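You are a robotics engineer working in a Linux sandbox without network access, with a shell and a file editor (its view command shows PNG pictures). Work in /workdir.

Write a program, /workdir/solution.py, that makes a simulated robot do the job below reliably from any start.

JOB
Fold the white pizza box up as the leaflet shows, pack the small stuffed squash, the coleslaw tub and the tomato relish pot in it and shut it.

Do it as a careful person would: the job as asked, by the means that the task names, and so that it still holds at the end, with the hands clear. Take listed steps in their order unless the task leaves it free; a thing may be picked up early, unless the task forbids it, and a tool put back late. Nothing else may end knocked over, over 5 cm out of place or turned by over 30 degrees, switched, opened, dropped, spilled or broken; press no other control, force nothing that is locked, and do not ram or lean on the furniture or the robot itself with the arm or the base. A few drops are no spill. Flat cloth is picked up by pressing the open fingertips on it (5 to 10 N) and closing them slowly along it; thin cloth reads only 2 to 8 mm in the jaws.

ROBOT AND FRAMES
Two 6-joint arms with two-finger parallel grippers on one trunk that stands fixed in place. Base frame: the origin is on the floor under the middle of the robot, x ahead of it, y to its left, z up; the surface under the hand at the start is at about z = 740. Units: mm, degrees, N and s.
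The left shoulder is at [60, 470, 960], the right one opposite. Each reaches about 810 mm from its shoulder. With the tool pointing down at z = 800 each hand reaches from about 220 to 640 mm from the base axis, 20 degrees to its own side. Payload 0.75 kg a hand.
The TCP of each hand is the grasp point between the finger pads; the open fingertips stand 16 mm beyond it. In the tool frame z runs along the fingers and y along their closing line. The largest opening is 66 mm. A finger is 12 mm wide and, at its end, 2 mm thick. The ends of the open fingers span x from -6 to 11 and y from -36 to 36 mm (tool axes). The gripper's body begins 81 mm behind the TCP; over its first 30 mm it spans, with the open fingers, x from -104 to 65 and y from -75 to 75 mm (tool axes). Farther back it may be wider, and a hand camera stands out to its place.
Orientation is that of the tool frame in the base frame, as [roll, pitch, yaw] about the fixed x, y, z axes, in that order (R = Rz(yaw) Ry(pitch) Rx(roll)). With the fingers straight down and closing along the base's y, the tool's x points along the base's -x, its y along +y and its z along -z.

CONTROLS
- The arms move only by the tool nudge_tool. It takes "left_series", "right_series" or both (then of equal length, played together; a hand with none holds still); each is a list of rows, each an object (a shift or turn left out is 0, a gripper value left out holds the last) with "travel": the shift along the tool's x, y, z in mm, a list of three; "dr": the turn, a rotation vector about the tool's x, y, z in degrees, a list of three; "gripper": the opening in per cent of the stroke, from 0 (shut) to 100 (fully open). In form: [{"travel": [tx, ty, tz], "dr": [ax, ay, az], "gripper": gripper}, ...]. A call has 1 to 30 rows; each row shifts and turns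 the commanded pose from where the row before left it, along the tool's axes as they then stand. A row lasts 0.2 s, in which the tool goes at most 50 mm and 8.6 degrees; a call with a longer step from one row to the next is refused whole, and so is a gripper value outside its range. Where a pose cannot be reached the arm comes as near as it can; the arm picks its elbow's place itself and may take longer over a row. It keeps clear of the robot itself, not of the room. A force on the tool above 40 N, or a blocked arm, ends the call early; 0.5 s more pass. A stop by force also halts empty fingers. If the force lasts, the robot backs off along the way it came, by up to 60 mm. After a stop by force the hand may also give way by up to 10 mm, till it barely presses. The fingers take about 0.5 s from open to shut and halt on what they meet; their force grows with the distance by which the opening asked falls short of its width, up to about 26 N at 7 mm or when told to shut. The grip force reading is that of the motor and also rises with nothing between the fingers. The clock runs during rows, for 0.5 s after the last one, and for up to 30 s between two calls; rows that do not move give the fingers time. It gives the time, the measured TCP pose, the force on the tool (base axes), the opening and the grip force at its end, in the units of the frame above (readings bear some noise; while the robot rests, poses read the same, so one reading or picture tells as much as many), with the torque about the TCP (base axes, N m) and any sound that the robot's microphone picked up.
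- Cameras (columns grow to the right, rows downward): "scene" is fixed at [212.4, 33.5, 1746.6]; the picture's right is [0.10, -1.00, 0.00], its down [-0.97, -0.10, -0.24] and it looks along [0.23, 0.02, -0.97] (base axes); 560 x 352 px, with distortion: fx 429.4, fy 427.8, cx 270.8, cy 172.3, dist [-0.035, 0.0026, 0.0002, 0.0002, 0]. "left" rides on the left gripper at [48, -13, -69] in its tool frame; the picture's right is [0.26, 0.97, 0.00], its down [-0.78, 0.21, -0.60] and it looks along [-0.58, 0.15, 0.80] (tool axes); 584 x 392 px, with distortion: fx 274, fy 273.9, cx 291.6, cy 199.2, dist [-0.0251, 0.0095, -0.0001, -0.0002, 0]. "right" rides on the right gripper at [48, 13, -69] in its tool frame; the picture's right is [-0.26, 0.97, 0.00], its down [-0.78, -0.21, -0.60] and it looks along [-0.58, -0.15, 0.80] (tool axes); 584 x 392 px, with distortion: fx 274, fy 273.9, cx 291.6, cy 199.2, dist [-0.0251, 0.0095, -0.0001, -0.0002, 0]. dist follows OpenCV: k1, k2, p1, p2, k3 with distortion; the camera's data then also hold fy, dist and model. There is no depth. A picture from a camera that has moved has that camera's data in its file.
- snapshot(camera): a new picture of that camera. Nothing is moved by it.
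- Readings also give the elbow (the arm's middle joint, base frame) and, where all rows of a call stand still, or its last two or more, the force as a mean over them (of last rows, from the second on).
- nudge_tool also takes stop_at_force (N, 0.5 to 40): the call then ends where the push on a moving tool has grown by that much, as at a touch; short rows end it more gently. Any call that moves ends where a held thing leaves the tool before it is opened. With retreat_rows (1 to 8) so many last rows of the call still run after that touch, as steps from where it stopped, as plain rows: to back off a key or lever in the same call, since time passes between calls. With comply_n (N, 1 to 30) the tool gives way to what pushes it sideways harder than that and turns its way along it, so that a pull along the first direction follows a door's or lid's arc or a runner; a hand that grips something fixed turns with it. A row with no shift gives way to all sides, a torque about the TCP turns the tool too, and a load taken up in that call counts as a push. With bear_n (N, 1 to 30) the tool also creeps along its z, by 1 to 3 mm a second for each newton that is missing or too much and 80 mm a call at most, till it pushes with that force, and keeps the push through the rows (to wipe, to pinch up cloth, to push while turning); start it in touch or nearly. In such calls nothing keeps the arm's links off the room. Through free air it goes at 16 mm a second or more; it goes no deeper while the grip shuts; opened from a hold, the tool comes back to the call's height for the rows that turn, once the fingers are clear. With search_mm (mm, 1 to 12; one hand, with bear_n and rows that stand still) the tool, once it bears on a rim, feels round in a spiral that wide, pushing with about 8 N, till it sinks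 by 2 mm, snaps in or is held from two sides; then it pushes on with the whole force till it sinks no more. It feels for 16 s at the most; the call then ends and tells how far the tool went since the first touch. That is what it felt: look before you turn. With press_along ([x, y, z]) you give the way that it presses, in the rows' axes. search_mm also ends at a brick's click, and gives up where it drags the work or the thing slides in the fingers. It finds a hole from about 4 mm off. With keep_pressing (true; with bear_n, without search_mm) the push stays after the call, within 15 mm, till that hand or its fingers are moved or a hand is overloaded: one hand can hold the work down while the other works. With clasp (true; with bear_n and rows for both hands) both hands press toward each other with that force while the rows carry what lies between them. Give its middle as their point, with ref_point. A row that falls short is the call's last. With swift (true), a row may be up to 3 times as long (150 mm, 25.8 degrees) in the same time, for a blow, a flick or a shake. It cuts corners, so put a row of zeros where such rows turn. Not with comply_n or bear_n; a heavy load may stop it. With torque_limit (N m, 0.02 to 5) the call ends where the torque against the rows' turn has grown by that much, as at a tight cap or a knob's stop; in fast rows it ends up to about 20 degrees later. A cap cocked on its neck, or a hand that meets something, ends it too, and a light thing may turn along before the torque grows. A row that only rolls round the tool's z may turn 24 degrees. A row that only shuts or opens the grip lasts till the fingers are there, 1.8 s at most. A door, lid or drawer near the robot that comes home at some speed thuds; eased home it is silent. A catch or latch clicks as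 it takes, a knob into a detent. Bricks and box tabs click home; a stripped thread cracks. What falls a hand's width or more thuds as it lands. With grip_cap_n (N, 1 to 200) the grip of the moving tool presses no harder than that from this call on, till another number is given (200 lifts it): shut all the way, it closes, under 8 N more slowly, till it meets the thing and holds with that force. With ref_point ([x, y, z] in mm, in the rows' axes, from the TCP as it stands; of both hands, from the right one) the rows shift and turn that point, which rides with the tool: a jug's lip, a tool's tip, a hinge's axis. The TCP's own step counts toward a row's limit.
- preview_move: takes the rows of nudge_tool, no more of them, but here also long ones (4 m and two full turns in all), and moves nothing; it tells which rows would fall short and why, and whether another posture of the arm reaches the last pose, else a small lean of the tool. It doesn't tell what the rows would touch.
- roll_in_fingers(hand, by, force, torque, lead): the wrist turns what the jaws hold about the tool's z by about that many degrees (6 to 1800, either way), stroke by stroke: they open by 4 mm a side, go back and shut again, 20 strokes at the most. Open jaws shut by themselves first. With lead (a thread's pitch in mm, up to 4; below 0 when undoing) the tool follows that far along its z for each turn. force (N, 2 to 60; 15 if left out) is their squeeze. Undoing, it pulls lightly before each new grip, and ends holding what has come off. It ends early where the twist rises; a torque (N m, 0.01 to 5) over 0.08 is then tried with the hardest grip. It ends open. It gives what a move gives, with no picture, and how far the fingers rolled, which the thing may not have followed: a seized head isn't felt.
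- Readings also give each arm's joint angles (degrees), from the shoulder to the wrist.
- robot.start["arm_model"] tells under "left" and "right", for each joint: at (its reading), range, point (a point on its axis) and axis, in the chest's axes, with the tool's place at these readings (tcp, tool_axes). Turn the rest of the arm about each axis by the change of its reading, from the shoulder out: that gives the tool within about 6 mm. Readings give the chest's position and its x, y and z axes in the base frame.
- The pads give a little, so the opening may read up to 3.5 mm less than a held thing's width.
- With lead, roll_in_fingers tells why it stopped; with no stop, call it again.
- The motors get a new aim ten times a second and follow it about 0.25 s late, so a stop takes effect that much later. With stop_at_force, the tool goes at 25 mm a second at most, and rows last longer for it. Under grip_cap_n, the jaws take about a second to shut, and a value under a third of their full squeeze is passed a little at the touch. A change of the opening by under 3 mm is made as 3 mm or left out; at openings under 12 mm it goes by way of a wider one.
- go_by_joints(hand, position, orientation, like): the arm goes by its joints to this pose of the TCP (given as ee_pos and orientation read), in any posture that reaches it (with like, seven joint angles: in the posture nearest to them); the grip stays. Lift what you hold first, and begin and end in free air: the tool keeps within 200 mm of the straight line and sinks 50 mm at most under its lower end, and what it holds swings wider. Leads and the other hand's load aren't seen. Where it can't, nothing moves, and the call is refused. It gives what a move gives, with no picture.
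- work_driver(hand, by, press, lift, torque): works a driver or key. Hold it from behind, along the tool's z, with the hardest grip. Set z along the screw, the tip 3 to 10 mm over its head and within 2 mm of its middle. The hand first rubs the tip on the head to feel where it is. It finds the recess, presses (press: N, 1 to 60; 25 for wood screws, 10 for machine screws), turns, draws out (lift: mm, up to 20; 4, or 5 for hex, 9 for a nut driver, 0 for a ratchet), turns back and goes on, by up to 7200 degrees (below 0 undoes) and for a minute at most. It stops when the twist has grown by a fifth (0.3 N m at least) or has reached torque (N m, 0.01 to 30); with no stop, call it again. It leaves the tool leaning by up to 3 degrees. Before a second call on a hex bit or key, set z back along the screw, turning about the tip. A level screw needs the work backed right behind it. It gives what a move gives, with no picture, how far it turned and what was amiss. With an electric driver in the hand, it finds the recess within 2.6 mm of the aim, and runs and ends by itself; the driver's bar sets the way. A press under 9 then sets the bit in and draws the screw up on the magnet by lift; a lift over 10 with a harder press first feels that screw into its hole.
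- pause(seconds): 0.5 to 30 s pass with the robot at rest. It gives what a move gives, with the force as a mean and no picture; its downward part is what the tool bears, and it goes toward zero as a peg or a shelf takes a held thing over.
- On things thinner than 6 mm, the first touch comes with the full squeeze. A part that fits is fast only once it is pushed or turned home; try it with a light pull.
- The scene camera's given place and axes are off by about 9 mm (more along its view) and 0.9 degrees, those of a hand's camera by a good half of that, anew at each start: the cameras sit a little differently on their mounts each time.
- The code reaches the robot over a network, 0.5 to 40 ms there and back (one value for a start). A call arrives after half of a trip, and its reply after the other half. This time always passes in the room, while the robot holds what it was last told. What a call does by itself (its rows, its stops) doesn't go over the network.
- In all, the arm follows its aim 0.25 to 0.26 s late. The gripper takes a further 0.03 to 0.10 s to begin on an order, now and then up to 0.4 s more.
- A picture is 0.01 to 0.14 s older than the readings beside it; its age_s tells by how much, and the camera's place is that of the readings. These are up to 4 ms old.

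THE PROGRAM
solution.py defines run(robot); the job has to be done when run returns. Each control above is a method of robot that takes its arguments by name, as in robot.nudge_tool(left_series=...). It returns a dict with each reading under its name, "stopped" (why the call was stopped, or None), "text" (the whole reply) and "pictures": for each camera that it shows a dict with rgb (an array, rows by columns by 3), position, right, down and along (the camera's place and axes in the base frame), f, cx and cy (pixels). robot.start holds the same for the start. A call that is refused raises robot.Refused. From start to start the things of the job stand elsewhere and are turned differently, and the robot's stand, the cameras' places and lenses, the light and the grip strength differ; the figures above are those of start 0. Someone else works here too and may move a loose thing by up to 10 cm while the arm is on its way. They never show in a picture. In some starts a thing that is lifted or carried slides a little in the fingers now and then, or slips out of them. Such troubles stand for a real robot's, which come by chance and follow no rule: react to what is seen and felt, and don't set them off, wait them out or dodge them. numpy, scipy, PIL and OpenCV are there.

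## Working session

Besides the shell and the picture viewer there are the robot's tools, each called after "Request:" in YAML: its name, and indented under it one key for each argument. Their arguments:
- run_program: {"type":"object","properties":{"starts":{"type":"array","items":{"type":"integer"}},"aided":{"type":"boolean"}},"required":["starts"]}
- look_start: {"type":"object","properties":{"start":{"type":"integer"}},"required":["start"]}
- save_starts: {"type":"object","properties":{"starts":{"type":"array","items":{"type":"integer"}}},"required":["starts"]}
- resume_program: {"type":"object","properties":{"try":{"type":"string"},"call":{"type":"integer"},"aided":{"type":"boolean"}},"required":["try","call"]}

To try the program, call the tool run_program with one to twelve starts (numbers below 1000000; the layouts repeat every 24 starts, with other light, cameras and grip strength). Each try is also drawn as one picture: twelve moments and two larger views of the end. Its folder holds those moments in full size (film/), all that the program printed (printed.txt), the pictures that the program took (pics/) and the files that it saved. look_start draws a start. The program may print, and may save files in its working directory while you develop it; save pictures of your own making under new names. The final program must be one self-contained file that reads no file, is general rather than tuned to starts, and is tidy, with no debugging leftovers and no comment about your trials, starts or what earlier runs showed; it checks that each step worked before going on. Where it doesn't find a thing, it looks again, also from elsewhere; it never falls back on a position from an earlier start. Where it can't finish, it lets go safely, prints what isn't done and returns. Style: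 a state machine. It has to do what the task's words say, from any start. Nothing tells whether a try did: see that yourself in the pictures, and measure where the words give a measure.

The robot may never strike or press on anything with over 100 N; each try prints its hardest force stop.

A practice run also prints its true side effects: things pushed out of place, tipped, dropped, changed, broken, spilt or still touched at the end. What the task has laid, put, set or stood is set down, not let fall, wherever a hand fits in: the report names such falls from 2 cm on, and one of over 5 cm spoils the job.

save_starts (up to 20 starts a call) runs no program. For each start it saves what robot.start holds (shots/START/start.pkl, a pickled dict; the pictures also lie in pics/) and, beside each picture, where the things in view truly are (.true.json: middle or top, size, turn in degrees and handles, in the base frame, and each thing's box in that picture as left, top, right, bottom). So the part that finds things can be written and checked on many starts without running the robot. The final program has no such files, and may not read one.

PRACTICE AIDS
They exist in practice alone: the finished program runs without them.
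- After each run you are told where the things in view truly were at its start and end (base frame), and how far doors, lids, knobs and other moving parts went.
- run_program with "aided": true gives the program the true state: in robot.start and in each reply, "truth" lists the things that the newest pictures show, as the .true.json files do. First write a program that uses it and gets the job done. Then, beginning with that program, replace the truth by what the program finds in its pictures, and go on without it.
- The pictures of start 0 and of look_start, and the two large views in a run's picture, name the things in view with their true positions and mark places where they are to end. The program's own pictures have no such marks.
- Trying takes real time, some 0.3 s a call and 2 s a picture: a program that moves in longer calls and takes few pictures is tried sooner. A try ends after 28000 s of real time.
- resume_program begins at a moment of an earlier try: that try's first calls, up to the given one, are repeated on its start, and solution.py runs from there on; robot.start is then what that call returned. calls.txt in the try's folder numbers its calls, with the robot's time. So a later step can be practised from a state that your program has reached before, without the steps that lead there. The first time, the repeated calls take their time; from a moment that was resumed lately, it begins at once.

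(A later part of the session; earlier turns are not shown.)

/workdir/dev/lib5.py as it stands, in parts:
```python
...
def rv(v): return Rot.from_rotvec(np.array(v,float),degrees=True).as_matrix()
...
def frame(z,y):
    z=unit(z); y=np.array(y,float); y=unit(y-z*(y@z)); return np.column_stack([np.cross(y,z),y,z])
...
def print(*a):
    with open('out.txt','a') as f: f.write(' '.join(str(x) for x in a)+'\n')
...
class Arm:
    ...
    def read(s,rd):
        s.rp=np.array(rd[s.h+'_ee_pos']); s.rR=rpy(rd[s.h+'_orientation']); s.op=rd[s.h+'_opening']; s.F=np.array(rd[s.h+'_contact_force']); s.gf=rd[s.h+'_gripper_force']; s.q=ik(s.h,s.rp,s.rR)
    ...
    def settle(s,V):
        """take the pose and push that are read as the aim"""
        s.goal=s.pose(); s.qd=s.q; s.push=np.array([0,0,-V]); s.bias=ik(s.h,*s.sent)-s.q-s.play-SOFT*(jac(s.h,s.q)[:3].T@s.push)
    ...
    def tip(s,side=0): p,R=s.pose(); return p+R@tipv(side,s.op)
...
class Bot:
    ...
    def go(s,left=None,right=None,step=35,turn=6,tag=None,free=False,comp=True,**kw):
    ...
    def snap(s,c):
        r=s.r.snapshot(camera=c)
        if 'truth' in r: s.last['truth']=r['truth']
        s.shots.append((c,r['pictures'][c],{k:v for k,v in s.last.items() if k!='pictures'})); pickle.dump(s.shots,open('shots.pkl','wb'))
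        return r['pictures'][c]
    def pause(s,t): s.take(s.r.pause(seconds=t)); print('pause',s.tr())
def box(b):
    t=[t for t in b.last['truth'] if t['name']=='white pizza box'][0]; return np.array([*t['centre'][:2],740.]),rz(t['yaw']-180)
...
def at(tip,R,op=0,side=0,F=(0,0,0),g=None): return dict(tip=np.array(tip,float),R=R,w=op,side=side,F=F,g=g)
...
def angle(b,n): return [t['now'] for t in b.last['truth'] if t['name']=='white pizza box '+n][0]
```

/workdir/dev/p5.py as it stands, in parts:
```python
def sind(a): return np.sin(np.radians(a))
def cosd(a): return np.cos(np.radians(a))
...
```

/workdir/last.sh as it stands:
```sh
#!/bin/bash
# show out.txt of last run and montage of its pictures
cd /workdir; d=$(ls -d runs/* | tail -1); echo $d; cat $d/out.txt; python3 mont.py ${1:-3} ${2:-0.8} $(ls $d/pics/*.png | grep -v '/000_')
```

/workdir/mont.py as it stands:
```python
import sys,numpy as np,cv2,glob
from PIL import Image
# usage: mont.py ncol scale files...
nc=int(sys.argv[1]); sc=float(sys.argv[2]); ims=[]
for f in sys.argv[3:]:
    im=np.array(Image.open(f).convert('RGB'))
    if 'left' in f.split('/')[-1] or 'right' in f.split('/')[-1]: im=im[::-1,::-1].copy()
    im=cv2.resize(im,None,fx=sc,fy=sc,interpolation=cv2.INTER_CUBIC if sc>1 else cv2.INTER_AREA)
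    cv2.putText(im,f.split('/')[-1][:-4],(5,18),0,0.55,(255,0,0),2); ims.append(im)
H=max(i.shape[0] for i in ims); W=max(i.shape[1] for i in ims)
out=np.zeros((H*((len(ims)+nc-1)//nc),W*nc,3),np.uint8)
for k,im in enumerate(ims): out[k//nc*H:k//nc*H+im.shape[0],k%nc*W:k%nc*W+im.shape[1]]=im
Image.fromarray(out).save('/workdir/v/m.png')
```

```bash
cd /workdir; cat dev/lib5.py; cat dev/p3.py; cat dev/p5.py
```

```text
import numpy as np, cv2, json, pickle
from scipy.spatial.transform import Rotation as Rot
np.set_printoptions(precision=1,suppress=True,linewidth=200,formatter={'float':lambda v:'%.1f'%v})
def rpy(o): return Rot.from_euler('xyz',o,degrees=True).as_matrix()
def rv(v): return Rot.from_rotvec(np.array(v,float),degrees=True).as_matrix()
def rvec(R): return Rot.from_matrix(R).as_rotvec(degrees=True)
def unit(v): v=np.array(v,float); return v/np.linalg.norm(v)
def rx(a): a=np.radians(a); c,s=np.cos(a),np.sin(a); return np.array([[1,0,0],[0,c,-s],[0,s,c]])
def ry(a): a=np.radians(a); c,s=np.cos(a),np.sin(a); return np.array([[c,0,s],[0,1,0],[-s,0,c]])
def rz(a): a=np.radians(a); c,s=np.cos(a),np.sin(a); return np.array([[c,-s,0],[s,c,0],[0,0,1]])
def frame(z,y):
    z=unit(z); y=np.array(y,float); y=unit(y-z*(y@z)); return np.column_stack([np.cross(y,z),y,z])
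DOWN=frame([0,0,-1],[0,1,0])
def tipv(side,op): return np.array([4.6,side*op/2,14.6])
def print(*a):
    with open('out.txt','a') as f: f.write(' '.join(str(x) for x in a)+'\n')
L1,L2,L3,OFF=305.94,300.,200.,11.31
LO=np.array([-175,-104,2,-175,-105,-175.]); HI=np.array([175,70,178,175,126,175.])
PLAY=np.array([.14,.66,.4,.1,.2,.15])
def fk(h,q):
    s=1 if h=='right' else -1
    W=rz(s*q[0]); e=np.array([60,-470*s,960.])+W@ry(q[1]+OFF)@[0,0,L1]; F=W@ry(q[1]+q[2]); R=F@rz(s*q[3])@ry(q[4])@rz(s*q[5])
    return e+F@[0,0,L2]+L3*R[:,2],R
def ik(h,p,R):
    s=1 if h=='right' else -1
    w=p-L3*R[:,2]-[60,-470*s,960.]
    a=np.degrees(np.arctan2(w[1],w[0])); r=np.hypot(w[0],w[1]); d=np.linalg.norm(w)
    c=np.clip((d*d-L1*L1-L2*L2)/(2*L1*L2),-1,1); el=np.degrees(np.arccos(c))
    up=np.degrees(np.arctan2(r,w[2])-np.arctan2(L2*np.sqrt(1-c*c),L1+L2*c))
    M=(rz(a)@ry(up+el)).T@R
    return np.array([s*a,up-OFF,el+OFF,s*np.degrees(np.arctan2(M[1,2],M[0,2])),np.degrees(np.arccos(np.clip(M[2,2],-1,1))),s*np.degrees(np.arctan2(M[2,1],-M[2,0]))])
SOFT=np.array([.8,.17,.3,.6,.25,1.5])
def jac(h,q):
    p,R=fk(h,q); J=[]
    for j in range(6):
        p2,R2=fk(h,q+np.eye(6)[j]*.01); J.append(np.r_[(p2-p)/1000,np.radians(rvec(R2@R.T))]/np.radians(.01))
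    return np.array(J).T
class Abort(Exception): pass
class Arm:
    def __init__(s,h,rd):
        s.h=h; s.dp=np.zeros(3); s.dR=np.eye(3); s.play=np.zeros(6); s.bias=np.zeros(6); s.read(rd); s.sync()
    def read(s,rd):
        s.rp=np.array(rd[s.h+'_ee_pos']); s.rR=rpy(rd[s.h+'_orientation']); s.op=rd[s.h+'_opening']; s.F=np.array(rd[s.h+'_contact_force']); s.gf=rd[s.h+'_gripper_force']; s.q=ik(s.h,s.rp,s.rR)
    def sync(s): s.sent=(s.rp,s.rR); s.goal=s.pose(); s.qd=s.q; s.play=s.play*0; s.bias=np.zeros(6); s.gain=np.ones(6); s.trim=np.zeros(3); s.ff=0; s.push=np.zeros(3); s.width=s.grip=s.op
    def settle(s,V):
        """take the pose and push that are read as the aim"""
        s.goal=s.pose(); s.qd=s.q; s.push=np.array([0,0,-V]); s.bias=ik(s.h,*s.sent)-s.q-s.play-SOFT*(jac(s.h,s.q)[:3].T@s.push)
    def pose(s): return s.rp+s.dp,s.dR@s.rR
    def joints(s,p,R): return ik(s.h,p-s.dp,s.dR.T@R)
    def tip(s,side=0): p,R=s.pose(); return p+R@tipv(side,s.op)
    def rows(s,wps,step,turn,comp):
        p,R=s.goal; sp,sR=s.sent; qd=s.qd; play=s.play; f=s.push; w=s.width; gs=s.grip; out=[]; due=gs
        for x in wps:
            if not isinstance(x,dict): x=dict(tip=(p if x[0] is None else np.array(x[0],float)),R=R if len(x)<2 or x[1] is None else x[1],w=x[2] if len(x)>2 else w,side=None,F=x[3] if len(x)>3 else f,g=None)
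            off=(lambda w:tipv(x['side'],w)) if x['side'] is not None else (lambda w:np.zeros(3))
            t=p+R@off(w); d=rvec(R.T@x['R']); F=np.array(x['F'],float)
            n=max(1,int(np.ceil(max(np.linalg.norm(x['tip']-x['R']@off(x['w'])-p)/step,np.linalg.norm(d)/turn,np.linalg.norm(F-f)/7,abs(x['w']-w)/(11 if F.any() or f.any() else 66))-1e-6)))
            dt,df,dw=(x['tip']-t)/n,(F-f)/n,(x['w']-w)/n
            for i in range(n):
                R=R@rv(d/n); t=t+dt; f=f+df; w+=dw; p=t-R@off(w); q=s.joints(p,R)
                if np.any(q<LO+1) or np.any(q>HI-1) or q[2]<25 or q[4]<8: print('LIMIT',s.h,q,p); raise Abort
                if np.abs(f).max()>1e-6: ff=SOFT*(jac(s.h,q)[:3].T@(f+s.trim*min(1,np.linalg.norm(f)/14)))
                else: f=0*f; ff=0
                if comp: play=np.clip(play+1.5*(q-qd),-PLAY,PLAY)
                play=np.clip(play+1.5*(ff-s.ff),-PLAY,PLAY); s.ff=ff; qd=q; cp,cR=fk(s.h,q+ff+play+s.bias)
                dr=rvec(sR.T@cR); dv=sR.T@(cp-sp); k=max(1,np.linalg.norm(dr)/8.5,np.linalg.norm(dv)/49)
                row={'travel':(dv/k).tolist(),'dr':(dr/k).tolist()}; sp,sR=sp+sR@dv/k,sR@rv(dr/k)
                if x['g'] is not None: due=x['g']
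                if due>62.5: due=66
                if abs(due-gs)>=3: gs=due; row['gripper']=float(np.clip(gs/.66,0,100))
                due=w if x['g'] is None else x['g']
                out.append((row,(p,R),(sp,sR),qd,play,f,w,gs))
        if due>62.5: due=66
        if abs(due-gs)>=2 or due==66!=gs: out.append(({'travel':[0,0,0],'gripper':float(np.clip(due/.66,0,100))},*out[-1][1:-1],due))
        return out
class Bot:
    def __init__(s,robot):
        s.log=[]; s.seen={}; s.shots=[]; s.r=robot; s.last=robot.start; s.arms={h:Arm(h,s.last) for h in('left','right')}; s.L=s.arms['left']; s.R=s.arms['right']
        s.R.dp=np.array([.4,.6,-1.3]); s.R.dR=rv([1.1,.44,-2.36]); s.L.dp=np.array([0,0,-7.6]); s.R.sync(); s.L.sync()
    def take(s,rd):
        s.last=rd
        for a in s.arms.values(): a.read(rd)
        return rd
    def go(s,left=None,right=None,step=35,turn=6,tag=None,free=False,comp=True,**kw):
        ser={h:s.arms[h].rows(w,step,turn,comp) for h,w in(('left',left),('right',right)) if w}
        n=max(len(v) for v in ser.values())
        for h,v in ser.items():
            while len(v)<n: v.append(({'travel':[0,0,0]},*v[-1][1:]))
        for i in range(0,n,30):
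            s.take(s.r.nudge_tool(**{h+'_series':[x[0] for x in v[i:i+30]] for h,v in ser.items()},**kw))
            for h,v in ser.items(): a=s.arms[h]; a.goal,a.sent,a.qd,a.play,a.push,a.width,a.grip=v[min(i+29,n-1)][1:]
            if s.last['stopped'] or 'out of reach' in s.last['text']:
                print('STOP',s.last['stopped'],[l for l in s.last['text'].split('\n') if 'reach' in l])
                if not s.last['stopped']: raise Abort
                for h in ser: s.arms[h].sync()
                break
        extra=[l for l in s.last['text'].split('\n') if not l.startswith(('left_','right_','chest','time','truth','stops so')) and 'joints allow' not in l]
        if extra and tag is None: print(*extra)
        for h in ser:
            a=s.arms[h]
            s.log.append((h,tag,ik(h,*a.sent),a.q,a.F,s.last[h+'_moment'],a.play,a.bias)); pickle.dump(s.log,open('log.pkl','wb'))
            if free and not s.last['stopped'] and np.linalg.norm(a.F)<9:
                m=abs(a.play)>.95*PLAY; a.bias=a.bias+m*a.gain*(a.qd-a.q); a.gain=np.where(m,.6,a.gain)
            if tag is not None: print(tag,h[0],'e',a.pose()[0]-a.goal[0],'tips',*([a.tip(1),a.tip(-1)] if a.op>3 else [a.tip()]),'F',a.F,'op',a.op,a.gf,s.tr(),*extra)
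        return s.last
    def bear(s,wps,n=3,tag=None,**kw):
        """rows under load, in short calls, with the push trimmed by the reading"""
        a=s.R
        for i in range(0,len(wps),n):
            s.go(right=wps[i:i+n],tag=tag,**kw)
            if s.last['stopped']: return False
            e=a.push+a.F; e[2]+=4*(1-a.play[1]/PLAY[1])
            a.trim=np.clip(a.trim+np.array([.3,.3,.5])*e,[-5,-5,-8],[5,5,14])
        return True
    def tr(s):
        T={t['name'][16:]:t for t in s.last.get('truth',[]) if t['name'].startswith('white')}
        return ' '.join([f"{''.join(x[0] for x in n.split())}={T[n]['now']:.0f}" for n in T if abs(T[n].get('now',0)-s.seen.get(n,0))>=1.5 and s.seen.update({n:T[n]['now']}) is None]+([f"box {T['']['centre'][0]:.0f},{T['']['centre'][1]:.0f},{T['']['centre'][2]:.0f} {T['']['yaw']%360-180:.0f} {T['']['tilt']}"] if '' in T else []))
    def snap(s,c):
        r=s.r.snapshot(camera=c)
        if 'truth' in r: s.last['truth']=r['truth']
        s.shots.append((c,r['pictures'][c],{k:v for k,v in s.last.items() if k!='pictures'})); pickle.dump(s.shots,open('shots.pkl','wb'))
        return r['pictures'][c]
    def pause(s,t): s.take(s.r.pause(seconds=t)); print('pause',s.tr())
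def box(b):
    t=[t for t in b.last['truth'] if t['name']=='white pizza box'][0]; return np.array([*t['centre'][:2],740.]),rz(t['yaw']-180)
def lean(d,t):
    d=unit([d[0],d[1],0]); t=np.radians(t); return frame(d*np.sin(t)+[0,0,-np.cos(t)],np.cross([0,0,1],d))
def at(tip,R,op=0,side=0,F=(0,0,0),g=None): return dict(tip=np.array(tip,float),R=R,w=op,side=side,F=F,g=g)
def run(robot):
    try: main(Bot(robot))
    except Abort: pass
def angle(b,n): return [t['now'] for t in b.last['truth'] if t['name']=='white pizza box '+n][0]
Z=np.array([0,0,1.])
class Lever:
    def __init__(s,b,cr,out,side=1,V=24):
        s.b=b; s.cr=cr; s.out=out; s.ax=np.cross(out,Z); s.R=frame(-Z,out*side); s.side=side; s.V=V; s.a=0
    def W(s,tau,w,V=None,up=0,H=0,g=None,a=None):
        V=s.V if V is None else V; A=s.cr-s.out*(s.a if a is None else a)+Z*(1.4+up)
        return at(A,rv(s.ax*tau)@s.R,w,-s.side,-Z*V-s.out*H,g)
    def wid(s,tau,h,d):
        t=np.radians(tau); p=np.array([s.a+h*np.sin(t),1.4+h*np.cos(t)]); u=np.array([-np.cos(t),np.sin(t)])
        return -p@u+np.sqrt((p@u)**2-p@p+d*d)-.1*h
    def land(s,a,tau=-2.3,hi=80,o=0):
        s.a=a; b=s.b; g=b.R.goal[0]
        travel(b,s.W(tau,66,0,hi,a=a-o)); b.go(right=[s.W(tau,66,0,12,a=a-o)],free=True,turn=8)
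        b.go(right=[s.W(tau,66,0,6)],free=True)
        b.go(right=[s.W(tau,66,0),s.W(tau,66)],tag='load')
    def stroke(s,d,rest,top=38,cap=10,h0=0):
        h=d*np.sin(np.radians(rest))+h0; t0=0 if rest else -2.3
        s.b.go(right=[s.W(t0,s.wid(t0,h,d),H=5,g=0)]*3+[s.W(t,s.wid(t,h,d),H=5,g=0) for t in np.linspace(t0,top,7)[1:]],turn=8,tag='stroke',grip_cap_n=cap)
    def back(s,top=38,tau=1):
        w=s.b.R.op
        s.b.go(right=[s.W(top,w,18,H=3,g=w+4),s.W(top-7,min(66,w+16),18,H=2),s.W(top-21,66,18,H=2),s.W(tau,66,H=2)],turn=8,tag='back')
    def close(s,tau,ws,cap=14): s.b.go(right=[s.W(tau,w,20,H=5) for w in ws],tag='close',grip_cap_n=cap)
    def shift(s,a):
        s.b.go(right=[s.W(3,66,0),s.W(3,66,0,6),s.W(3,66,0,6,a=a)],free=True); s.a=a
        s.b.go(right=[s.W(3,66,0),s.W(3,66)],tag='load')
    def sweep(s,pts): s.b.go(right=[s.W(t,w,H=H) for t,w,H in pts],tag='sweep',grip_cap_n=200)
    def leave(s,pts=()):
        s.b.go(right=[s.W(t,w,18) for t,w in pts]+[s.W(3,66,14),s.W(3,66,0),s.W(3,66,0,5,a=s.a-6),s.W(3,66,0,80,a=s.a-6)],turn=8,tag='left',free=True)
def drag(b,to,yaw=0):
    C,B=box(b); R=B@DOWN; T=np.array([*to,740.]); Q=rz(yaw)@DOWN
    def W(C,R,V,up=0): return at(C+Z*(2.8+up),R,66,0,-Z*V)
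    b.go(right=[W(C,R,0,60),W(C,R,0,8)],free=True)
    b.go(right=[W(C,R,0),W(C,R,14)],tag='load'); b.go(right=[W(T,Q,14)],step=15,tag='drag')
    b.go(right=[W(T,Q,0),W(T,Q,0,90)],tag='up',free=True)
def side(b,sx,fing):
    C,B=box(b); L=Lever(b,C+B@[101.5*sx,0,1.4],B@[sx,0,0],fing); d=48.6
    L.land(66-d-4); L.stroke(d,0); L.back(); L.stroke(d,21); L.back(); L.stroke(d,32); L.close(38,[29,24,20,17,17]); L.back()
    L.shift(40); L.sweep([(15,60,3),(28,50,5),(33,42,6),(35,34,6),(35,28,6),(33,24,6),(30,22,5)]); b.pause(5); L.leave([(35,34),(28,55)])
def pick(b,Rs,p):
    """finger choice by wrist roll margin"""
    return min((1,-1),key=lambda f:max(abs(b.R.joints(p,R(f))[5]) for R in Rs))
def ear(b,sx,sy,A=(-30,25),end=122,V=26):
    C,B=box(b); O=C+B@[101.5*sx,83.3*sy,2.8]; u=B@[0,sy,0]; v=B@[-sx,0,0]; A=np.array(A,float); P=O+u*A[0]+v*A[1]
    fing=pick(b,[lambda f,t=t:frame(-Z,f*(u*np.cos(t)+v*np.sin(t))) for t in (-.9,0,.8)],P)
    def W(th,w,lean,V=V,up=0):
        t=np.radians(th); y=u*np.cos(t)+v*np.sin(t); n=v*np.cos(t)-u*np.sin(t)
        if np.cross(fing*y,-Z)@n<0: lean=lean*1.6
        return at(P+Z*(up+5*np.sin(np.radians(lean))),rv(np.cross(y,Z)*4)@frame(-unit(Z-n*np.tan(np.radians(lean))),fing*y),w,-fing,-Z*V)
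    def S(ps,r,lean,V=V):
        t=np.radians(ps); e=r*np.array([np.cos(t),np.sin(t)])+4*np.array([np.sin(t),-np.cos(t)])-A
        return W(np.degrees(np.arctan2(e[1],e[0])),min(66,np.linalg.norm(e)),lean,V)
    travel(b,W(-50,66,14,0,80))
    b.go(right=[W(-50,66,14,0,8)],free=True,turn=8)
    b.go(right=[W(-50,66,14,0),W(-50,66,14)])
    b.go(right=[S(0,29,14),S(15,30,14),S(30,31,14),S(45,32,12),S(60,33,9)],turn=8,tag='ear60',grip_cap_n=200)
    b.go(right=[S(75,34,6),S(90,35,3),S(105,36,0),S(end,37,0)],turn=8,tag='earend'); b.pause(3)
    b.go(right=[S(105,36,0),S(90,36,0),S(55,33,0),S(55,33,0,0)],turn=8)
    b.go(right=[(b.R.goal[0]+Z*80,None,66)],tag='left',free=True)
def travel(b,wp,h='right',zmin=835):
    """to a waypoint by joint interpolation, at height"""
    a=b.arms[h]; g,R=a.goal; p=wp['tip']-wp['R']@tipv(wp['side'],wp['w']); top=np.r_[g[:2],max(g[2],zmin)]
    q0,q1=a.joints(top,R),a.joints(p,wp['R']); n=int(max(np.abs(q1-q0).max()/25,1))+1
    way=[(top,None)]
    for i in range(1,n):
        x,Q=fk(h,q0+(q1-q0)*i/n); x=x+a.dp; x[2]=max(x[2],min(top[2],p[2])); way.append((x,a.dR@Q))
    b.go(**{h:way+[wp]},free=True,turn=8,step=45)
def sind(a): return np.sin(np.radians(a))
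def cosd(a): return np.cos(np.radians(a))
class Fold:
    def __init__(s,b,cr,out,d,side=None,soft=10,V=27,H=2,top=47,cap=10):
        s.b=b; s.cr=cr; s.out=out; s.ax=np.cross(out,Z); s.d=d; s.soft=soft; s.V=V; s.H=H; s.top=top; s.cap=cap; s.a=0; s.hold=0; s.dV=0
        s.side=side or pick(b,[lambda f,t=t:rv(s.ax*t)@frame(-Z,out*f) for t in(0,top)],cr); s.R=frame(-Z,out*s.side)
    def W(s,tau,w,V=None,up=0,H=0,g=None,a=None):
        V=s.V if V is None else V; A=s.cr-s.out*(s.a if a is None else a)+Z*(1.4+up)
        return at(A,rv(s.ax*tau)@s.R,w,-s.side,-Z*V-s.out*H,g)
    def span(s,phi,tau):
        """opening with the flap's edge on the outer finger"""
        h=s.d*sind(phi-tau)-s.a*sind(tau); return s.a*cosd(tau)+s.d*cosd(phi-tau)-.1*h+1.4*abs(sind(phi-tau))
    def stuck(s,rest,tau): return tau+np.degrees(np.arcsin(min(1,(s.a*sind(tau)+s.d*sind(rest))/s.d)))
    def far(s,rest): return 66-s.d*cosd(rest)+.1*s.d*sind(rest)-(4 if rest<5 else 1)
    def land(s,a,tau,o=0):
        s.a=a; b=s.b
        travel(b,s.W(tau,66,0,80,a=a-o)); b.go(right=[s.W(tau,66,0,10,a=a-o),s.W(tau,66,0,6)],free=True,turn=8)
        s.load(tau)
    def load(s,tau):
        b=s.b; a=b.R; a.trim=a.trim*0; b.bear([s.W(tau,66,0),s.W(tau,66,16)],tag='touch')
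        s.cr=s.cr+Z*(a.tip(-s.side)[2]-s.cr[2]-1.4)
        b.bear([s.W(tau,66,H=s.H)],tag='load')
    def shift(s,a,tau=0):
        s.b.go(right=[s.W(tau,66,0),s.W(tau,66,0,6),s.W(tau,66,0,6,a=a)],free=True); s.a=a
        s.load(tau)
    def follow(s,slip=0):
        s.cr=s.cr+s.out*((s.b.R.tip(-s.side)-s.cr)@s.out+s.a-slip)
    def stroke(s,rest,goal,slack=11):
        b=s.b; top=s.top if rest>5 else s.top-3; t0=0 if rest>5 else -2.3; ts=np.linspace(t0,top,10); slides=s.stuck(rest,top)>top+42
        path=[(t,s.span(min(goal,s.stuck(rest,t),t+max(45,rest+(goal-top-rest)*t/top)),t)) for t in ts]
        b.bear([s.W(*path[0],H=s.H,g=path[0][1]-slack)]*3,grip_cap_n=s.cap,tag='grip')
        b.bear([s.W(t,w-2,H=s.H,g=w-slack) for t,w in path[1:]],tag='stroke')
        phi=s.stuck(rest,top)
        if slides and goal>100:
            w=s.span(goal,top); b.go(right=[s.W(top,x,H=s.H) for x in np.linspace(b.R.op,w,5)[1:]]+[s.W(top,w,H=s.H)],tag='close',grip_cap_n=14)
            ph=np.arange(top,top+100.); phi=ph[np.argmin(abs(s.span(ph,top)-b.R.op))]
        if s.hold: b.pause(s.hold)
        w=b.R.op
        b.go(right=[s.W(top,w,22,g=w+4)]+[s.W(t,66-max(0,62-w)*max(0,t/top)**(1.4 if rest>5 else 4),20) for t in np.linspace(top,0,7)[1:-1]]+[s.W(0,66,18)],turn=8,tag='back %.0f'%phi)
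        return phi
    def arc(s,phi,r):
        x,z=s.a+r*cosd(phi)+2.4*sind(phi),r*sind(phi)-2.4*cosd(phi)-1.4
        return min(s.top,np.degrees(np.arctan2(z,x))),np.hypot(x,z)
    def sweep(s,goal,r=28,hold=2):
        b=s.b; pts=[(15,62),(28,54)]+[s.arc(p,r) for p in np.linspace(110,goal,6)]
        b.go(right=[s.W(t,w,26,H=s.H) for t,w in pts],tag='sweep',grip_cap_n=200); b.pause(hold)
        b.go(right=[s.W(t,min(66,w+3),18) for t,w in pts[-2::-1]]+[s.W(3,66,14)],turn=8,tag='back')
    def flatten(s,r=30,hold=3):
        b=s.b; pts=[(15,62),(28,54)]+[s.arc(p,r) for p in np.linspace(110,150,4)]
        if not b.bear([s.W(t,w,24,H=s.H) for t,w in pts],tag='sweep',grip_cap_n=200): return
        def O(phi,tau,w,V,H=0,up=0): return at(s.cr+s.out*(r*cosd(phi)+2.4*sind(phi))+Z*(r*sind(phi)-2.4*cosd(phi)+up),rv(s.ax*tau)@s.R,w,s.side,-Z*V-s.out*H)
        b.go(right=[O(155,14,38,20,4),O(178,-3,42,22,2)],tag='flat'); b.pause(hold)
        b.go(right=[O(160,-3,42,12,2),O(135,-3,46,5,2),O(110,-3,50,0),O(85,-3,56,0),O(70,0,66,0,up=8),O(70,0,66,0,up=60)],step=10,tag='left',free=True)
    def leave(s):
        s.b.go(right=[s.W(3,66,0),s.W(3,66,0,5,a=s.a-6),s.W(3,66,0,80,a=s.a-6)],turn=8,tag='left',free=True)
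    def ratchet(s,goal,rest=0,look=None):
        s.land(s.far(rest),-2.3 if rest<5 else 0,0 if rest<5 else 8)
        for i in range(6):
            phi=s.stroke(rest,goal); rest=.56*(phi-s.soft); s.follow(6)
            if look: s.cr=np.r_[look()[:2],s.cr[2]]
            if phi>goal-12: break
            s.shift(s.far(rest))
        return rest
def lock(b,al,de,X=-10,r=42):
    C,B=box(b); out=B@[0,1,0]; ax=np.cross(out,Z); R=frame(-Z,out)
    y0=86.6+49*cosd(al)+r*cosd(de)+2.4*sind(de); z0=1.4+49*sind(al)+r*sind(de)-2.4*cosd(de)
    def W(y,z,tau,w,V=0,g=None): return at(C+B@[X,y,z],rv(ax*tau)@R,w,-1,-Z*V,g)
    travel(b,W(y0+6,z0+35,-35,66)); b.go(right=[W(y0+4,z0+5,-35,66)],free=True,tag='pre')
    b.go(right=[W(y0,z0,-35,66,1),W(y0-10,z0-4,-35,60,2)],step=6,tag='1',grip_cap_n=200)
    b.go(right=[W(72,68,-35,44,4)],step=6,tag='2')
    b.go(right=[W(60,60,-28,40,6)],step=6,tag='3')
    b.go(right=[W(52,51,-20,38,8)],step=6,tag='3b')
    b.go(right=[W(50,40,-13,36,8)],step=6,tag='4')
    if b.R.F[2]>22: return
    b.go(right=[W(52,29,-7,33,8),W(57,21,0,28,6)],step=6,tag='5')
    if b.last['stopped']: return
    b.go(right=[W(64,15,2,21,5),W(70,13,4,14,4)],step=6,tag='6')
    b.go(right=[W(77,12,5,8,4,g=0)]*4,step=6,tag='7'); b.snap('right')
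    b.go(right=[W(72,14,3,20)],tag='open'); b.go(right=[W(60,14,0,44),W(60,85,0,44),W(50,100,0,66)],tag='up',free=True)
```

Request:
resume_program:
  try: "runs/047_start12"
  call: 144
  aided: true

```text
start 12: the program ran to its end; ended at 302 s after 16 calls; force stops 0; side effects: none; picture: runs/049_start12/film.png
truly, at the start (base frame, mm): white pizza box middle [422.0, -164.0, 741.0], turned -180.0 degrees; small stuffed squash middle [593.0, 152.0, 768.0], turned -86.0 degrees; white pizza box inside top [422.0, -165.0, 743.0], turned -180.0 degrees; coleslaw tub middle [473.0, 145.0, 769.0], turned -86.0 degrees; tomato relish pot middle [396.0, 140.0, 765.0], turned -86.0 degrees; cherry cheese board middle [518.0, 147.0, 745.0], turned -86.0 degrees; white pizza box right side middle [296.0, -164.0, 741.0], turned to -0.0 degrees (shut 90.0, open 0.0); white pizza box back wall middle [422.0, -275.0, 741.0], turned to -0.0 degrees (shut 90.0, open 0.0); white pizza box front wall middle [422.0, -53.0, 741.0], turned to -0.0 degrees (shut 90.0, open 0.0); white pizza box right back ear middle [296.0, -275.0, 741.0], turned to 0.0 degrees (shut 90.0, open 0.0); white pizza box right front ear middle [296.0, -52.0, 741.0], turned to -0.0 degrees (shut 90.0, open 0.0); white pizza box wall top middle [421.0, -25.0, 741.0], turned to -0.0 degrees (shut 90.0, open 0.0); white pizza box left side middle [548.0, -163.0, 741.0], turned to 0.0 degrees (shut 90.0, open 0.0); white pizza box inner wall middle [421.0, 3.0, 741.0], turned to -0.0 degrees (shut 90.0, open 0.0); white pizza box left back ear middle [548.0, -274.0, 741.0], turned to 0.0 degrees (shut 90.0, open 0.0); white pizza box left front ear middle [548.0, -51.0, 741.0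], turned to -0.0 degrees (shut 90.0, open 0.0)
truly, at the end (base frame, mm): white pizza box middle [403.0, -338.0, 741.0], turned -175.0 degrees; small stuffed squash middle [593.0, 152.0, 768.0], turned -86.0 degrees; white pizza box inside top [403.0, -340.0, 743.0], turned -175.0 degrees; coleslaw tub middle [473.0, 145.0, 769.0], turned -86.0 degrees; tomato relish pot middle [396.0, 140.0, 765.0], turned -86.0 degrees; white pizza box inner wall middle [395.0, -237.0, 802.0], turned to 1.1 degrees (shut 90.0, open 0.0); white pizza box front wall middle [395.0, -235.0, 760.0], turned to 47.1 degrees (shut 90.0, open 0.0); white pizza box wall top middle [393.0, -221.0, 780.0], turned to 77.8 degrees (shut 90.0, open 0.0); white pizza box right side middle [299.0, -347.0, 766.0], turned to 82.4 degrees (shut 90.0, open 0.0); white pizza box left side middle [506.0, -330.0, 766.0], turned to 86.1 degrees (shut 90.0, open 0.0); white pizza box left back ear middle [489.0, -427.0, 768.0], turned to 63.9 degrees (shut 90.0, open 0.0); white pizza box back wall middle [412.0, -449.0, 741.0], turned to 0.0 degrees (shut 90.0, open 0.0); cherry cheese board middle [518.0, 147.0, 745.0], turned -86.0 degrees; white pizza box lid middle [421.0, -555.0, 741.0], turned to -0.0 degrees (shut 90.0, open 0.0); white pizza box right lid wing middle [305.0, -567.0, 742.0], turned to 0.0 degrees (shut 90.0, open 0.0); white pizza box left lid wing middle [537.0, -549.0, 742.0], turned to 0.1 degrees (shut 90.0, open 0.0)
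truly, parts that move: white pizza box right side turns from 90 (shut) to 0 (open) degrees: -0 at the start, -0 to 91.6 on the way, 82.4 at the end; white pizza box back wall turns from 90 (shut) to 0 (open) degrees: -0 at the start, -0 to 0.3 on the way, 0 at the end; white pizza box front wall turns from 90 (shut) to 0 (open) degrees: -0 at the start, -0 to 86.3 on the way, 47.1 at the end; white pizza box right back ear turns from 90 (shut) to 0 (open) degrees: 0 at the start, 0 to 0 on the way, 0 at the end; white pizza box right front ear turns from 90 (shut) to 0 (open) degrees: -0 at the start, -0 to 122.3 on the way, 80 at the end; white pizza box wall top turns from 90 (shut) to 0 (open) degrees: -0 at the start, -0 to 95.6 on the way, 77.8 at the end; white pizza box left side turns from 90 (shut) to 0 (open) degrees: 0 at the start, 0 to 89.7 on the way, 86.1 at the end; white pizza box inner wall turns from 90 (shut) to 0 (open) degrees: -0 at the start, -1.2 to 4.9 on the way, 1.1 at the end
```

```bash
cd /workdir; ./last.sh; cat dev/e29.py; cat dev/e28.py
```

```text
runs/049_start12
0 r e [0.1 -4.4 -0.3] tips [385.3 -204.7 774.5] [389.8 -268.8 789.0] F [-3.2 0.5 11.8] op 65.9 0.1 wt=93 iw=5 fw=86 rfe=122 rs=92 ls=90 lbe=64 box 403,-312,741 4 0
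     tip in box [-10.2 44.0 49.0]
z3 r e [1.1 -6.3 -2.9] tips [386.5 -207.8 774.8] [390.7 -271.9 789.6] F [0.7 2.1 2.9] op 65.9 0.0 box 403,-315,741 4 0
     tip in box [-9.3 43.8 49.6]
z6 r e [-0.1 -10.4 -5.2] tips [385.1 -210.3 775.3] [389.2 -274.3 790.6] F [-1.4 -0.1 0.1] op 65.9 0.1 wt=95 fw=83 rfe=112 box 403,-316,741 4 0
     tip in box [-10.9 42.6 50.6]
z9 r e [0.0 -11.6 -6.2] tips [385.1 -209.7 777.3] [389.0 -273.7 792.7] F [0.5 0.3 -0.5] op 65.9 0.2 fw=80 rfe=100 rs=89 box 403,-316,741 4 0
     tip in box [-11.0 43.2 52.7]
z12 r e [-0.3 -12.3 -8.0] tips [384.6 -208.6 778.5] [388.6 -272.6 793.9] F [0.0 -0.2 -2.8] op 65.9 0.1 iw=1 wt=81 fw=55 rfe=84 rs=84 ls=88 box 403,-324,742 4 0
     tip in box [-10.8 52.3 53.9]
z0 r e [-1.7 -12.1 -6.1] tips [383.8 -215.4 768.5] [387.8 -279.4 783.6] F [1.0 1.7 0.9] op 65.9 0.1 wt=78 fw=48 rfe=80 rs=82 ls=86 box 404,-334,741 4 0
     tip in box [-12.4 55.6 43.6]
z-4 r e [-0.9 -13.4 -7.6] tips [384.7 -219.1 763.0] [388.6 -283.1 778.2] F [2.0 1.6 2.0] op 65.9 0.2 box 404,-336,741 4 0
     tip in box [-11.7 53.8 38.2]
z4 r e [-2.1 -15.5 -11.4] tips [383.0 -216.7 767.0] [387.0 -280.6 782.8] F [-0.2 0.0 -2.8] op 65.9 0.0 box 404,-337,741 4 0
     tip in box [-13.0 57.5 42.8]
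z7 r e [-1.9 -13.7 -11.4] tips [383.1 -213.1 770.0] [387.0 -277.0 785.7] F [0.0 -0.1 -3.6] op 65.9 0.1 box 404,-337,741 4 0
     tip in box [-12.8 61.0 45.7]
z-3 r e [0.5 -13.8 -7.0] tips [386.3 -218.9 764.6] [389.9 -282.9 779.7] F [-1.0 -0.2 1.3] op 65.9 0.0 box 404,-337,741 4 0
     tip in box [-10.3 54.9 39.7]
z3 r e [-1.5 -14.3 -9.8] tips [383.8 -216.0 767.7] [387.4 -280.0 783.2] F [-0.8 -1.2 -1.7] op 65.9 0.1 box 403,-338,741 5 0
     tip in box [-10.5 59.2 43.2]
z5 r e [-1.7 -14.5 -10.8] tips [383.4 -215.0 768.7] [387.2 -279.0 784.2] F [-0.4 0.1 -2.6] op 65.9 0.0 box 403,-338,741 5 0
     tip in box [-10.6 60.2 44.2]
z-3 r e [-0.7 -13.8 -7.8] tips [385.0 -218.9 763.7] [388.8 -282.9 779.0] F [0.6 0.9 0.3] op 65.9 0.0 box 403,-338,741 5 0
     tip in box [-9.3 56.1 39.0]
z3 r e [-1.2 -14.7 -10.1] tips [384.1 -216.5 767.3] [387.9 -280.4 783.0] F [-1.8 -1.0 -1.4] op 65.9 0.0 box 403,-338,741 5 0
     tip in box [-10.0 58.7 43.0]
z-5 r e [0.3 -13.4 -7.6] tips [386.1 -219.6 762.0] [389.7 -283.7 777.0] F [0.2 0.8 1.8] op 65.9 0.0 box 403,-338,741 5 0
     tip in box [-8.5 55.3 37.0]
def main(b):
    b.snap('right'); b.go(right=[(b.R.goal[0]+[10,10,25],None,66)],free=True)
    al=angle(b,'front wall'); de=al+angle(b,'wall top')+angle(b,'inner wall'); X=-10; r=46
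    C,B=box(b); out=B@[0,1,0]; ax=np.cross(out,Z); R=frame(-Z,out)
    y0=86.6+49*cosd(al)+r*cosd(de)+2.4*sind(de); z0=1.4+49*sind(al)+r*sind(de)-2.4*cosd(de)
    def W(y,z,tau,w,V=0,H=0,g=None): return at(C+B@[X,y,z],rv(ax*tau)@R,w,-1,-Z*V-out*H,g)
    def G(w,tag):
        b.go(right=w,step=6,tag=tag,grip_cap_n=200); c,Q=box(b); print('     tip in box',Q.T@(b.R.tip(-1)-c))
    print('y0',y0,z0,al,de)
    b.go(right=[W(y0+22,z0+35,-20,66),W(y0+12,z0+2,-20,66)],free=True,tag='pre')
    G([W(y0,z0,-20,66,0),W(85,76,-20,66,1,1)],'1')
    G([W(60,68,-20,66,2,1)],'2')
    G([W(40,58,-15,66,4,2)],'3')
    G([W(36,52,-12,66,14,3)],'4')
    G([W(24,52,-12,62,18,9)],'5')
    G([W(12,52,-12,58,18,9)],'6')
    G([W(12,46,-10,56,22,6)],'7')
    G([W(14,40,-8,54,22,4)],'8')
    b.snap('right')
def front(b,X=-10):
    C,B=box(b); L=Fold(b,C+B@[X,86.6,1.4],B@[0,1,0],51,1)
    L.land(11,-2.3,14); L.stroke(0,88)
    C,B=box(b); L.cr=np.r_[(C+B@[X,86.6,1.4])[:2],L.cr[2]]; L.shift(L.far(20))
    top=45; ts=np.linspace(0,top,10); path=[(t,L.span(min(86,L.stuck(20,t),t+45),t)) for t in ts]
    b.bear([L.W(*path[0],H=2,g=path[0][1]-11)]*3,grip_cap_n=10,tag='grip')
    b.bear([L.W(t,w-2,H=2,g=w-11) for t,w in path[1:]],tag='stroke')
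    C,B=box(b); print('a',(L.cr-b.R.tip(-1))@L.out,(C+B@[X,86.6,1.4]-b.R.tip(-1))@L.out)
    L.a=(C+B@[X,86.6,1.4]-b.R.tip(-1))@L.out-1; L.follow(1)
    if not b.bear([L.W(t,L.span(86,t),H=3) for t in (45,40,33,26)],2,tag='up',grip_cap_n=14): return
    b.bear([L.W(t,L.span(88,t),H=4) for t in (19,12,6,3)],2,tag='unset'); b.pause(8)
    b.go(right=[L.W(3,40,18),L.W(3,66,14)],tag='open')
    b.go(right=[L.W(3,66,0),L.W(-5,66,0,5,a=L.a-4),L.W(-20,66,0,70,a=L.a-30),L.W(-20,66,0,100,a=L.a-45)],tag='left',free=True)
def lock(b,al,de,X=-10,r=30,slide=12):
    C,B=box(b); out=B@[0,1,0]; ax=np.cross(out,Z); R=frame(-Z,out)
    y0=86.6+49*cosd(al)+r*cosd(de)+2.4*sind(de); z0=1.4+49*sind(al)+r*sind(de)-2.4*cosd(de)
    def W(y,z,tau,w,V=0,H=0,g=None): return at(C+B@[X,y,z],rv(ax*tau)@R,w,-1,-Z*V-out*H,g)
    print('y0',y0,z0)
    b.go(right=[W(y0+22,z0+35,-20,66),W(y0+12,z0+2,-20,66)],free=True,tag='pre')
    b.go(right=[W(y0,z0,-20,66,0),W(88-slide*.3,66,-20,66,3,2)],step=6,tag='1',grip_cap_n=200)
    b.go(right=[W(76-slide*.7,61,-20,60,5,3)],step=6,tag='2')
    b.go(right=[W(63-slide,54,-20,50,7,4)],step=6,tag='3')
    b.go(right=[W(58-slide,47,-14,42,12,4)],step=6,tag='4')
    if b.R.F[2]>28: return
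    b.go(right=[W(56-slide,39,-5,37,14,2)],step=6,tag='5')
    if b.R.F[2]>28: return
    b.go(right=[W(57-slide,24,8,31,12)],step=6,tag='6')
    if b.R.F[2]>28: return
    b.go(right=[W(65-slide,14,8,22,8)],step=6,tag='7')
    b.go(right=[W(77-slide,12,7,8,4,g=0)]*4,step=6,tag='8')
    b.go(right=[W(72-slide,14,3,20)],tag='open'); b.go(right=[W(60-slide,14,0,44),W(60-slide,85,0,44),W(50,100,0,66)],tag='up',free=True)
def main(b):
    b.snap('right'); b.go(right=[(b.R.goal[0]+[10,0,20],None,55)],free=True)
    front(b)
    b.snap('right')
    if angle(b,'front wall')<40: return
    lock(b,angle(b,'front wall'),angle(b,'front wall')+angle(b,'wall top')+angle(b,'inner wall'))
    b.snap('right')
```

```bash
cd /workdir
cat > dev/e32.py <<'E'
def main(b):
    b.snap('right'); b.go(right=[(b.R.goal[0]+[10,10,25],None,66)],free=True)
    al=angle(b,'front wall'); de=al+angle(b,'wall top')+angle(b,'inner wall'); X=-10; r=46; a=b.R
    C,B=box(b); out=B@[0,1,0]; ax=np.cross(out,Z); R=frame(-Z,out)
    y0=86.6+49*cosd(al)+r*cosd(de)+2.4*sind(de); z0=1.4+49*sind(al)+r*sind(de)-2.4*cosd(de)
    def W(y,z,tau,w,V=0,H=0,g=None,side=-1): return at(C+B@[X,y,z],rv(ax*tau)@R,w,side,-Z*V-out*H,g)
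    def G(w,tag,cap=200,step=6):
        b.go(right=w,step=step,tag=tag,grip_cap_n=cap); c,Q=box(b); print('     tips in box',Q.T@(a.tip(-1)-c),Q.T@(a.tip(1)-c))
    def here(side): return (B.T@(a.tip(side)-C))[1:]
    b.go(right=[W(y0+22,z0+35,-20,66),W(y0+12,z0+2,-20,66)],free=True,tag='pre')
    G([W(y0,z0,-20,66,0),W(85,76,-20,66,1,1),W(60,68,-20,66,2,1)],'2')
    G([W(40,58,-15,66,4,2),W(36,52,-12,66,14,3)],'jam')
    y,z=here(-1); a.settle(14); z=z
    G([W(y,z,-12,w,14,2) for w in (60,54,48,44,40,40,40,40)],'feel',cap=4)
    wc=a.op
    G([W(y,z,-12,wc+4,14,2),W(y,z,7,wc+4,14,2),W(y,z,7,wc-5,14,2),W(y,z,7,wc-5,14,2),W(y,z,0,wc-5,16,2)],'land')
    w=wc-5; y,z=here(1); z-=0
    G([W(y,z,-3,w,24,6,side=1),W(y-3,z,-12,w,24,9,side=1)],'shift')
    G([W(y-8,z,-24,w,24,9,side=1)]*4,'free'); b.snap('right')
    G([W(y-8,z,0,w,24,8,side=1)],'flat')
    G([W(y-8,z,18,w,24,6,side=1)],'roll')
    G([W(y-8,z,35,w,24,4,side=1)],'roll2'); b.snap('right')
E
cat dev/lib5.py dev/p3.py dev/p5.py dev/e32.py > solution.py
```

```text
(no output)
```

Request:
resume_program:
  try: "runs/046_start12"
  call: 135
  aided: true

```text
start 12: the program ran to its end; ended at 300 s after 14 calls; force stops 0; side effects: supper box front is still touched; supper box roll is still touched; supper box inner is still touched; picture: runs/050_start12/film.png
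truly, at the start (base frame, mm): white pizza box middle [422.0, -164.0, 741.0], turned -180.0 degrees; small stuffed squash middle [593.0, 152.0, 768.0], turned -86.0 degrees; white pizza box inside top [422.0, -165.0, 743.0], turned -180.0 degrees; coleslaw tub middle [473.0, 145.0, 769.0], turned -86.0 degrees; tomato relish pot middle [396.0, 140.0, 765.0], turned -86.0 degrees; cherry cheese board middle [518.0, 147.0, 745.0], turned -86.0 degrees; white pizza box right side middle [296.0, -164.0, 741.0], turned to -0.0 degrees (shut 90.0, open 0.0); white pizza box back wall middle [422.0, -275.0, 741.0], turned to -0.0 degrees (shut 90.0, open 0.0); white pizza box front wall middle [422.0, -53.0, 741.0], turned to -0.0 degrees (shut 90.0, open 0.0); white pizza box right back ear middle [296.0, -275.0, 741.0], turned to 0.0 degrees (shut 90.0, open 0.0); white pizza box right front ear middle [296.0, -52.0, 741.0], turned to -0.0 degrees (shut 90.0, open 0.0); white pizza box wall top middle [421.0, -25.0, 741.0], turned to -0.0 degrees (shut 90.0, open 0.0); white pizza box left side middle [548.0, -163.0, 741.0], turned to 0.0 degrees (shut 90.0, open 0.0); white pizza box inner wall middle [421.0, 3.0, 741.0], turned to -0.0 degrees (shut 90.0, open 0.0); white pizza box left back ear middle [548.0, -274.0, 741.0], turned to 0.0 degrees (shut 90.0, open 0.0); white pizza box left front ear middle [548.0, -51.0, 741.0], turned to -0.0 degrees (shut 90.0, open 0.0)
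truly, at the end (base frame, mm): white pizza box middle [404.0, -302.0, 744.0], turned -175.0 degrees; small stuffed squash middle [593.0, 152.0, 768.0], turned -86.0 degrees; white pizza box inside top [404.0, -304.0, 745.0], turned -175.0 degrees; coleslaw tub middle [473.0, 145.0, 769.0], turned -86.0 degrees; tomato relish pot middle [396.0, 140.0, 765.0], turned -86.0 degrees; white pizza box inner wall middle [398.0, -239.0, 773.0], turned to 36.9 degrees (shut 90.0, open 0.0); white pizza box wall top middle [396.0, -218.0, 790.0], turned to 97.4 degrees (shut 90.0, open 0.0); white pizza box front wall middle [395.0, -216.0, 766.0], turned to 90.3 degrees (shut 90.0, open 0.0); white pizza box right side middle [303.0, -311.0, 769.0], turned to 90.0 degrees (shut 90.0, open 0.0); white pizza box left side middle [505.0, -292.0, 768.0], turned to 90.0 degrees (shut 90.0, open 0.0); white pizza box right back ear middle [336.0, -405.0, 771.0], turned to 61.2 degrees (shut 90.0, open 0.0); white pizza box left back ear middle [489.0, -389.0, 771.0], turned to 63.8 degrees (shut 90.0, open 0.0); white pizza box back wall middle [414.0, -413.0, 746.0], turned to -1.5 degrees (shut 90.0, open 0.0); cherry cheese board middle [518.0, 147.0, 745.0], turned -86.0 degrees; white pizza box lid middle [424.0, -518.0, 746.0], turned to -0.5 degrees (shut 90.0, open 0.0); white pizza box right lid wing middle [309.0, -533.0, 746.0], turned to 0.1 degrees (shut 90.0, open 0.0)
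truly, parts that move: white pizza box right side turns from 90 (shut) to 0 (open) degrees: -0 at the start, -0 to 91.8 on the way, 90 at the end; white pizza box back wall turns from 90 (shut) to 0 (open) degrees: -0 at the start, -1.5 to -0 on the way, -1.5 at the end; white pizza box front wall turns from 90 (shut) to 0 (open) degrees: -0 at the start, -0 to 90.5 on the way, 90.3 at the end; white pizza box right back ear turns from 90 (shut) to 0 (open) degrees: 0 at the start, 0 to 61.3 on the way, 61.2 at the end; white pizza box right front ear turns from 90 (shut) to 0 (open) degrees: -0 at the start, -0 to 115.5 on the way, 89.8 at the end; white pizza box wall top turns from 90 (shut) to 0 (open) degrees: -0 at the start, -0 to 98.5 on the way, 97.4 at the end; white pizza box left side turns from 90 (shut) to 0 (open) degrees: 0 at the start, 0 to 90 on the way, 90 at the end; white pizza box inner wall turns from 90 (shut) to 0 (open) degrees: -0 at the start, -1.2 to 36.9 on the way, 36.9 at the end
```

```bash
cd /workdir; ./last.sh
```

```text
runs/050_start12
pre r e [1.0 -0.5 -1.2] tips [374.6 -77.2 797.8] [379.9 -138.9 820.3] F [-1.3 -1.4 0.8] op 65.9 0.0 wt=62 fw=42 rfe=75 rs=79 ls=80 rbe=61 lbe=64 box 400,-264,741 5 0
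2 r e [-0.3 0.7 0.6] tips [379.2 -142.5 786.1] [384.6 -204.3 808.4] F [3.3 4.5 1.1] op 65.9 0.0 wt=90 iw=2 fw=57 rfe=85 rs=77 ls=78 box 401,-280,741 5 0
     tips in box [-9.8 76.8 68.4] [-9.8 138.9 46.1]
jam r e [0.3 -5.4 -3.7] tips [381.5 -170.4 774.2] [387.0 -234.4 788.8] F [3.6 3.7 8.7] op 65.9 0.0 wt=96 iw=4 fw=84 rfe=116 rs=92 ls=90 box 401,-280,741 5 0
     tips in box [-10.0 46.6 48.8] [-9.9 110.9 34.2]
feel r e [-0.7 -3.8 -0.5] tips [383.1 -195.0 779.2] [386.8 -242.2 789.0] F [3.0 4.0 2.8] op 48.4 3.0 box 401,-287,741 5 0
     tips in box [-10.2 45.8 49.0] [-9.8 93.2 39.2]
land r e [-0.7 -5.5 0.2] tips [383.1 -196.4 789.2] [386.2 -240.0 789.0] F [-4.5 -2.7 16.3] op 43.7 0.1 iw=7 fw=82 rfe=89 rs=90 box 402,-291,742 5 0
     tips in box [-11.3 52.2 49.0] [-10.6 95.9 49.2]
shift r e [0.2 -5.6 1.4] tips [384.7 -204.0 790.7] [387.7 -247.5 799.3] F [-4.1 6.1 22.7] op 44.5 2.2 iw=2 wt=79 fw=90 box 402,-291,741 5 0
     tips in box [-10.5 44.6 59.3] [-9.6 88.2 50.7]
free r e [1.8 -5.7 2.4] tips [386.8 -209.7 791.7] [389.4 -249.3 808.9] F [-4.1 4.6 21.6] op 43.3 0.0 box 403,-297,741 5 0
     tips in box [-9.4 48.7 68.9] [-8.6 88.4 51.7]
flat r e [0.8 -12.2 0.8] tips [385.6 -216.2 789.9] [389.0 -260.2 790.2] F [0.6 4.6 16.0] op 44.1 0.5 wt=89 box 404,-302,741 5 0
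     tips in box [-11.3 43.0 50.2] [-10.8 87.1 49.9]
roll r e [-0.8 -12.5 -0.3] tips [383.8 -216.5 788.7] [387.3 -258.4 775.5] F [-1.0 -0.1 11.8] op 44.1 1.4 iw=13 wt=98 box 404,-302,741 5 0
     tips in box [-12.8 44.9 35.5] [-12.6 86.9 48.7]
roll2 r e [-2.3 -11.0 -2.1] tips [382.1 -214.9 787.4] [385.6 -251.2 761.9] F [-4.8 -5.8 21.9] op 44.5 2.2 iw=37 bw=-2 box 404,-302,744 5 1
     tips in box [-13.9 52.2 21.9] [-14.3 88.7 47.4]
```

```bash
cd /workdir
python3 - <<'E'
s=open('dev/e32.py').read()
s=s.replace("wc-5","wc-7").replace("'free'); b.snap('right')","'free')").replace("'roll2'); b.snap('right')","'roll2')")
s+='''    y,z=here(-1); a.settle(16); w=a.op
    G([W(y,z,33,w+7,14,0),W(y,z,33,w+7,14,0),W(y,z,20,w+3,14,0),W(y,z,7,w-4,14,0)],'hang')
    y,z=here(1); w=a.op
    G([W(y,z-5,7,w-8,12,side=1),W(y,z-9,7,w-16,10,side=1)],'pinch')
    G([W(y,z-11,7,w-22,8,side=1),W(y,z-12,7,10,6,side=1)],'pinch2')
    G([W(y,z-12,7,8,6,side=1,g=0)]*5,'squeeze'); print(b.last['text'][:600]); b.snap('right')
    G([W(y+4,z-12,5,24,0,side=1)]*3,'open'); G([W(y+6,z+70,5,30,0,side=1)],'up',step=20); b.pause(3); b.snap('right')
'''
open('dev/e33.py','w').write(s)
E
cat dev/lib5.py dev/p3.py dev/p5.py dev/e33.py > solution.py
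```

```text
(no output)
```

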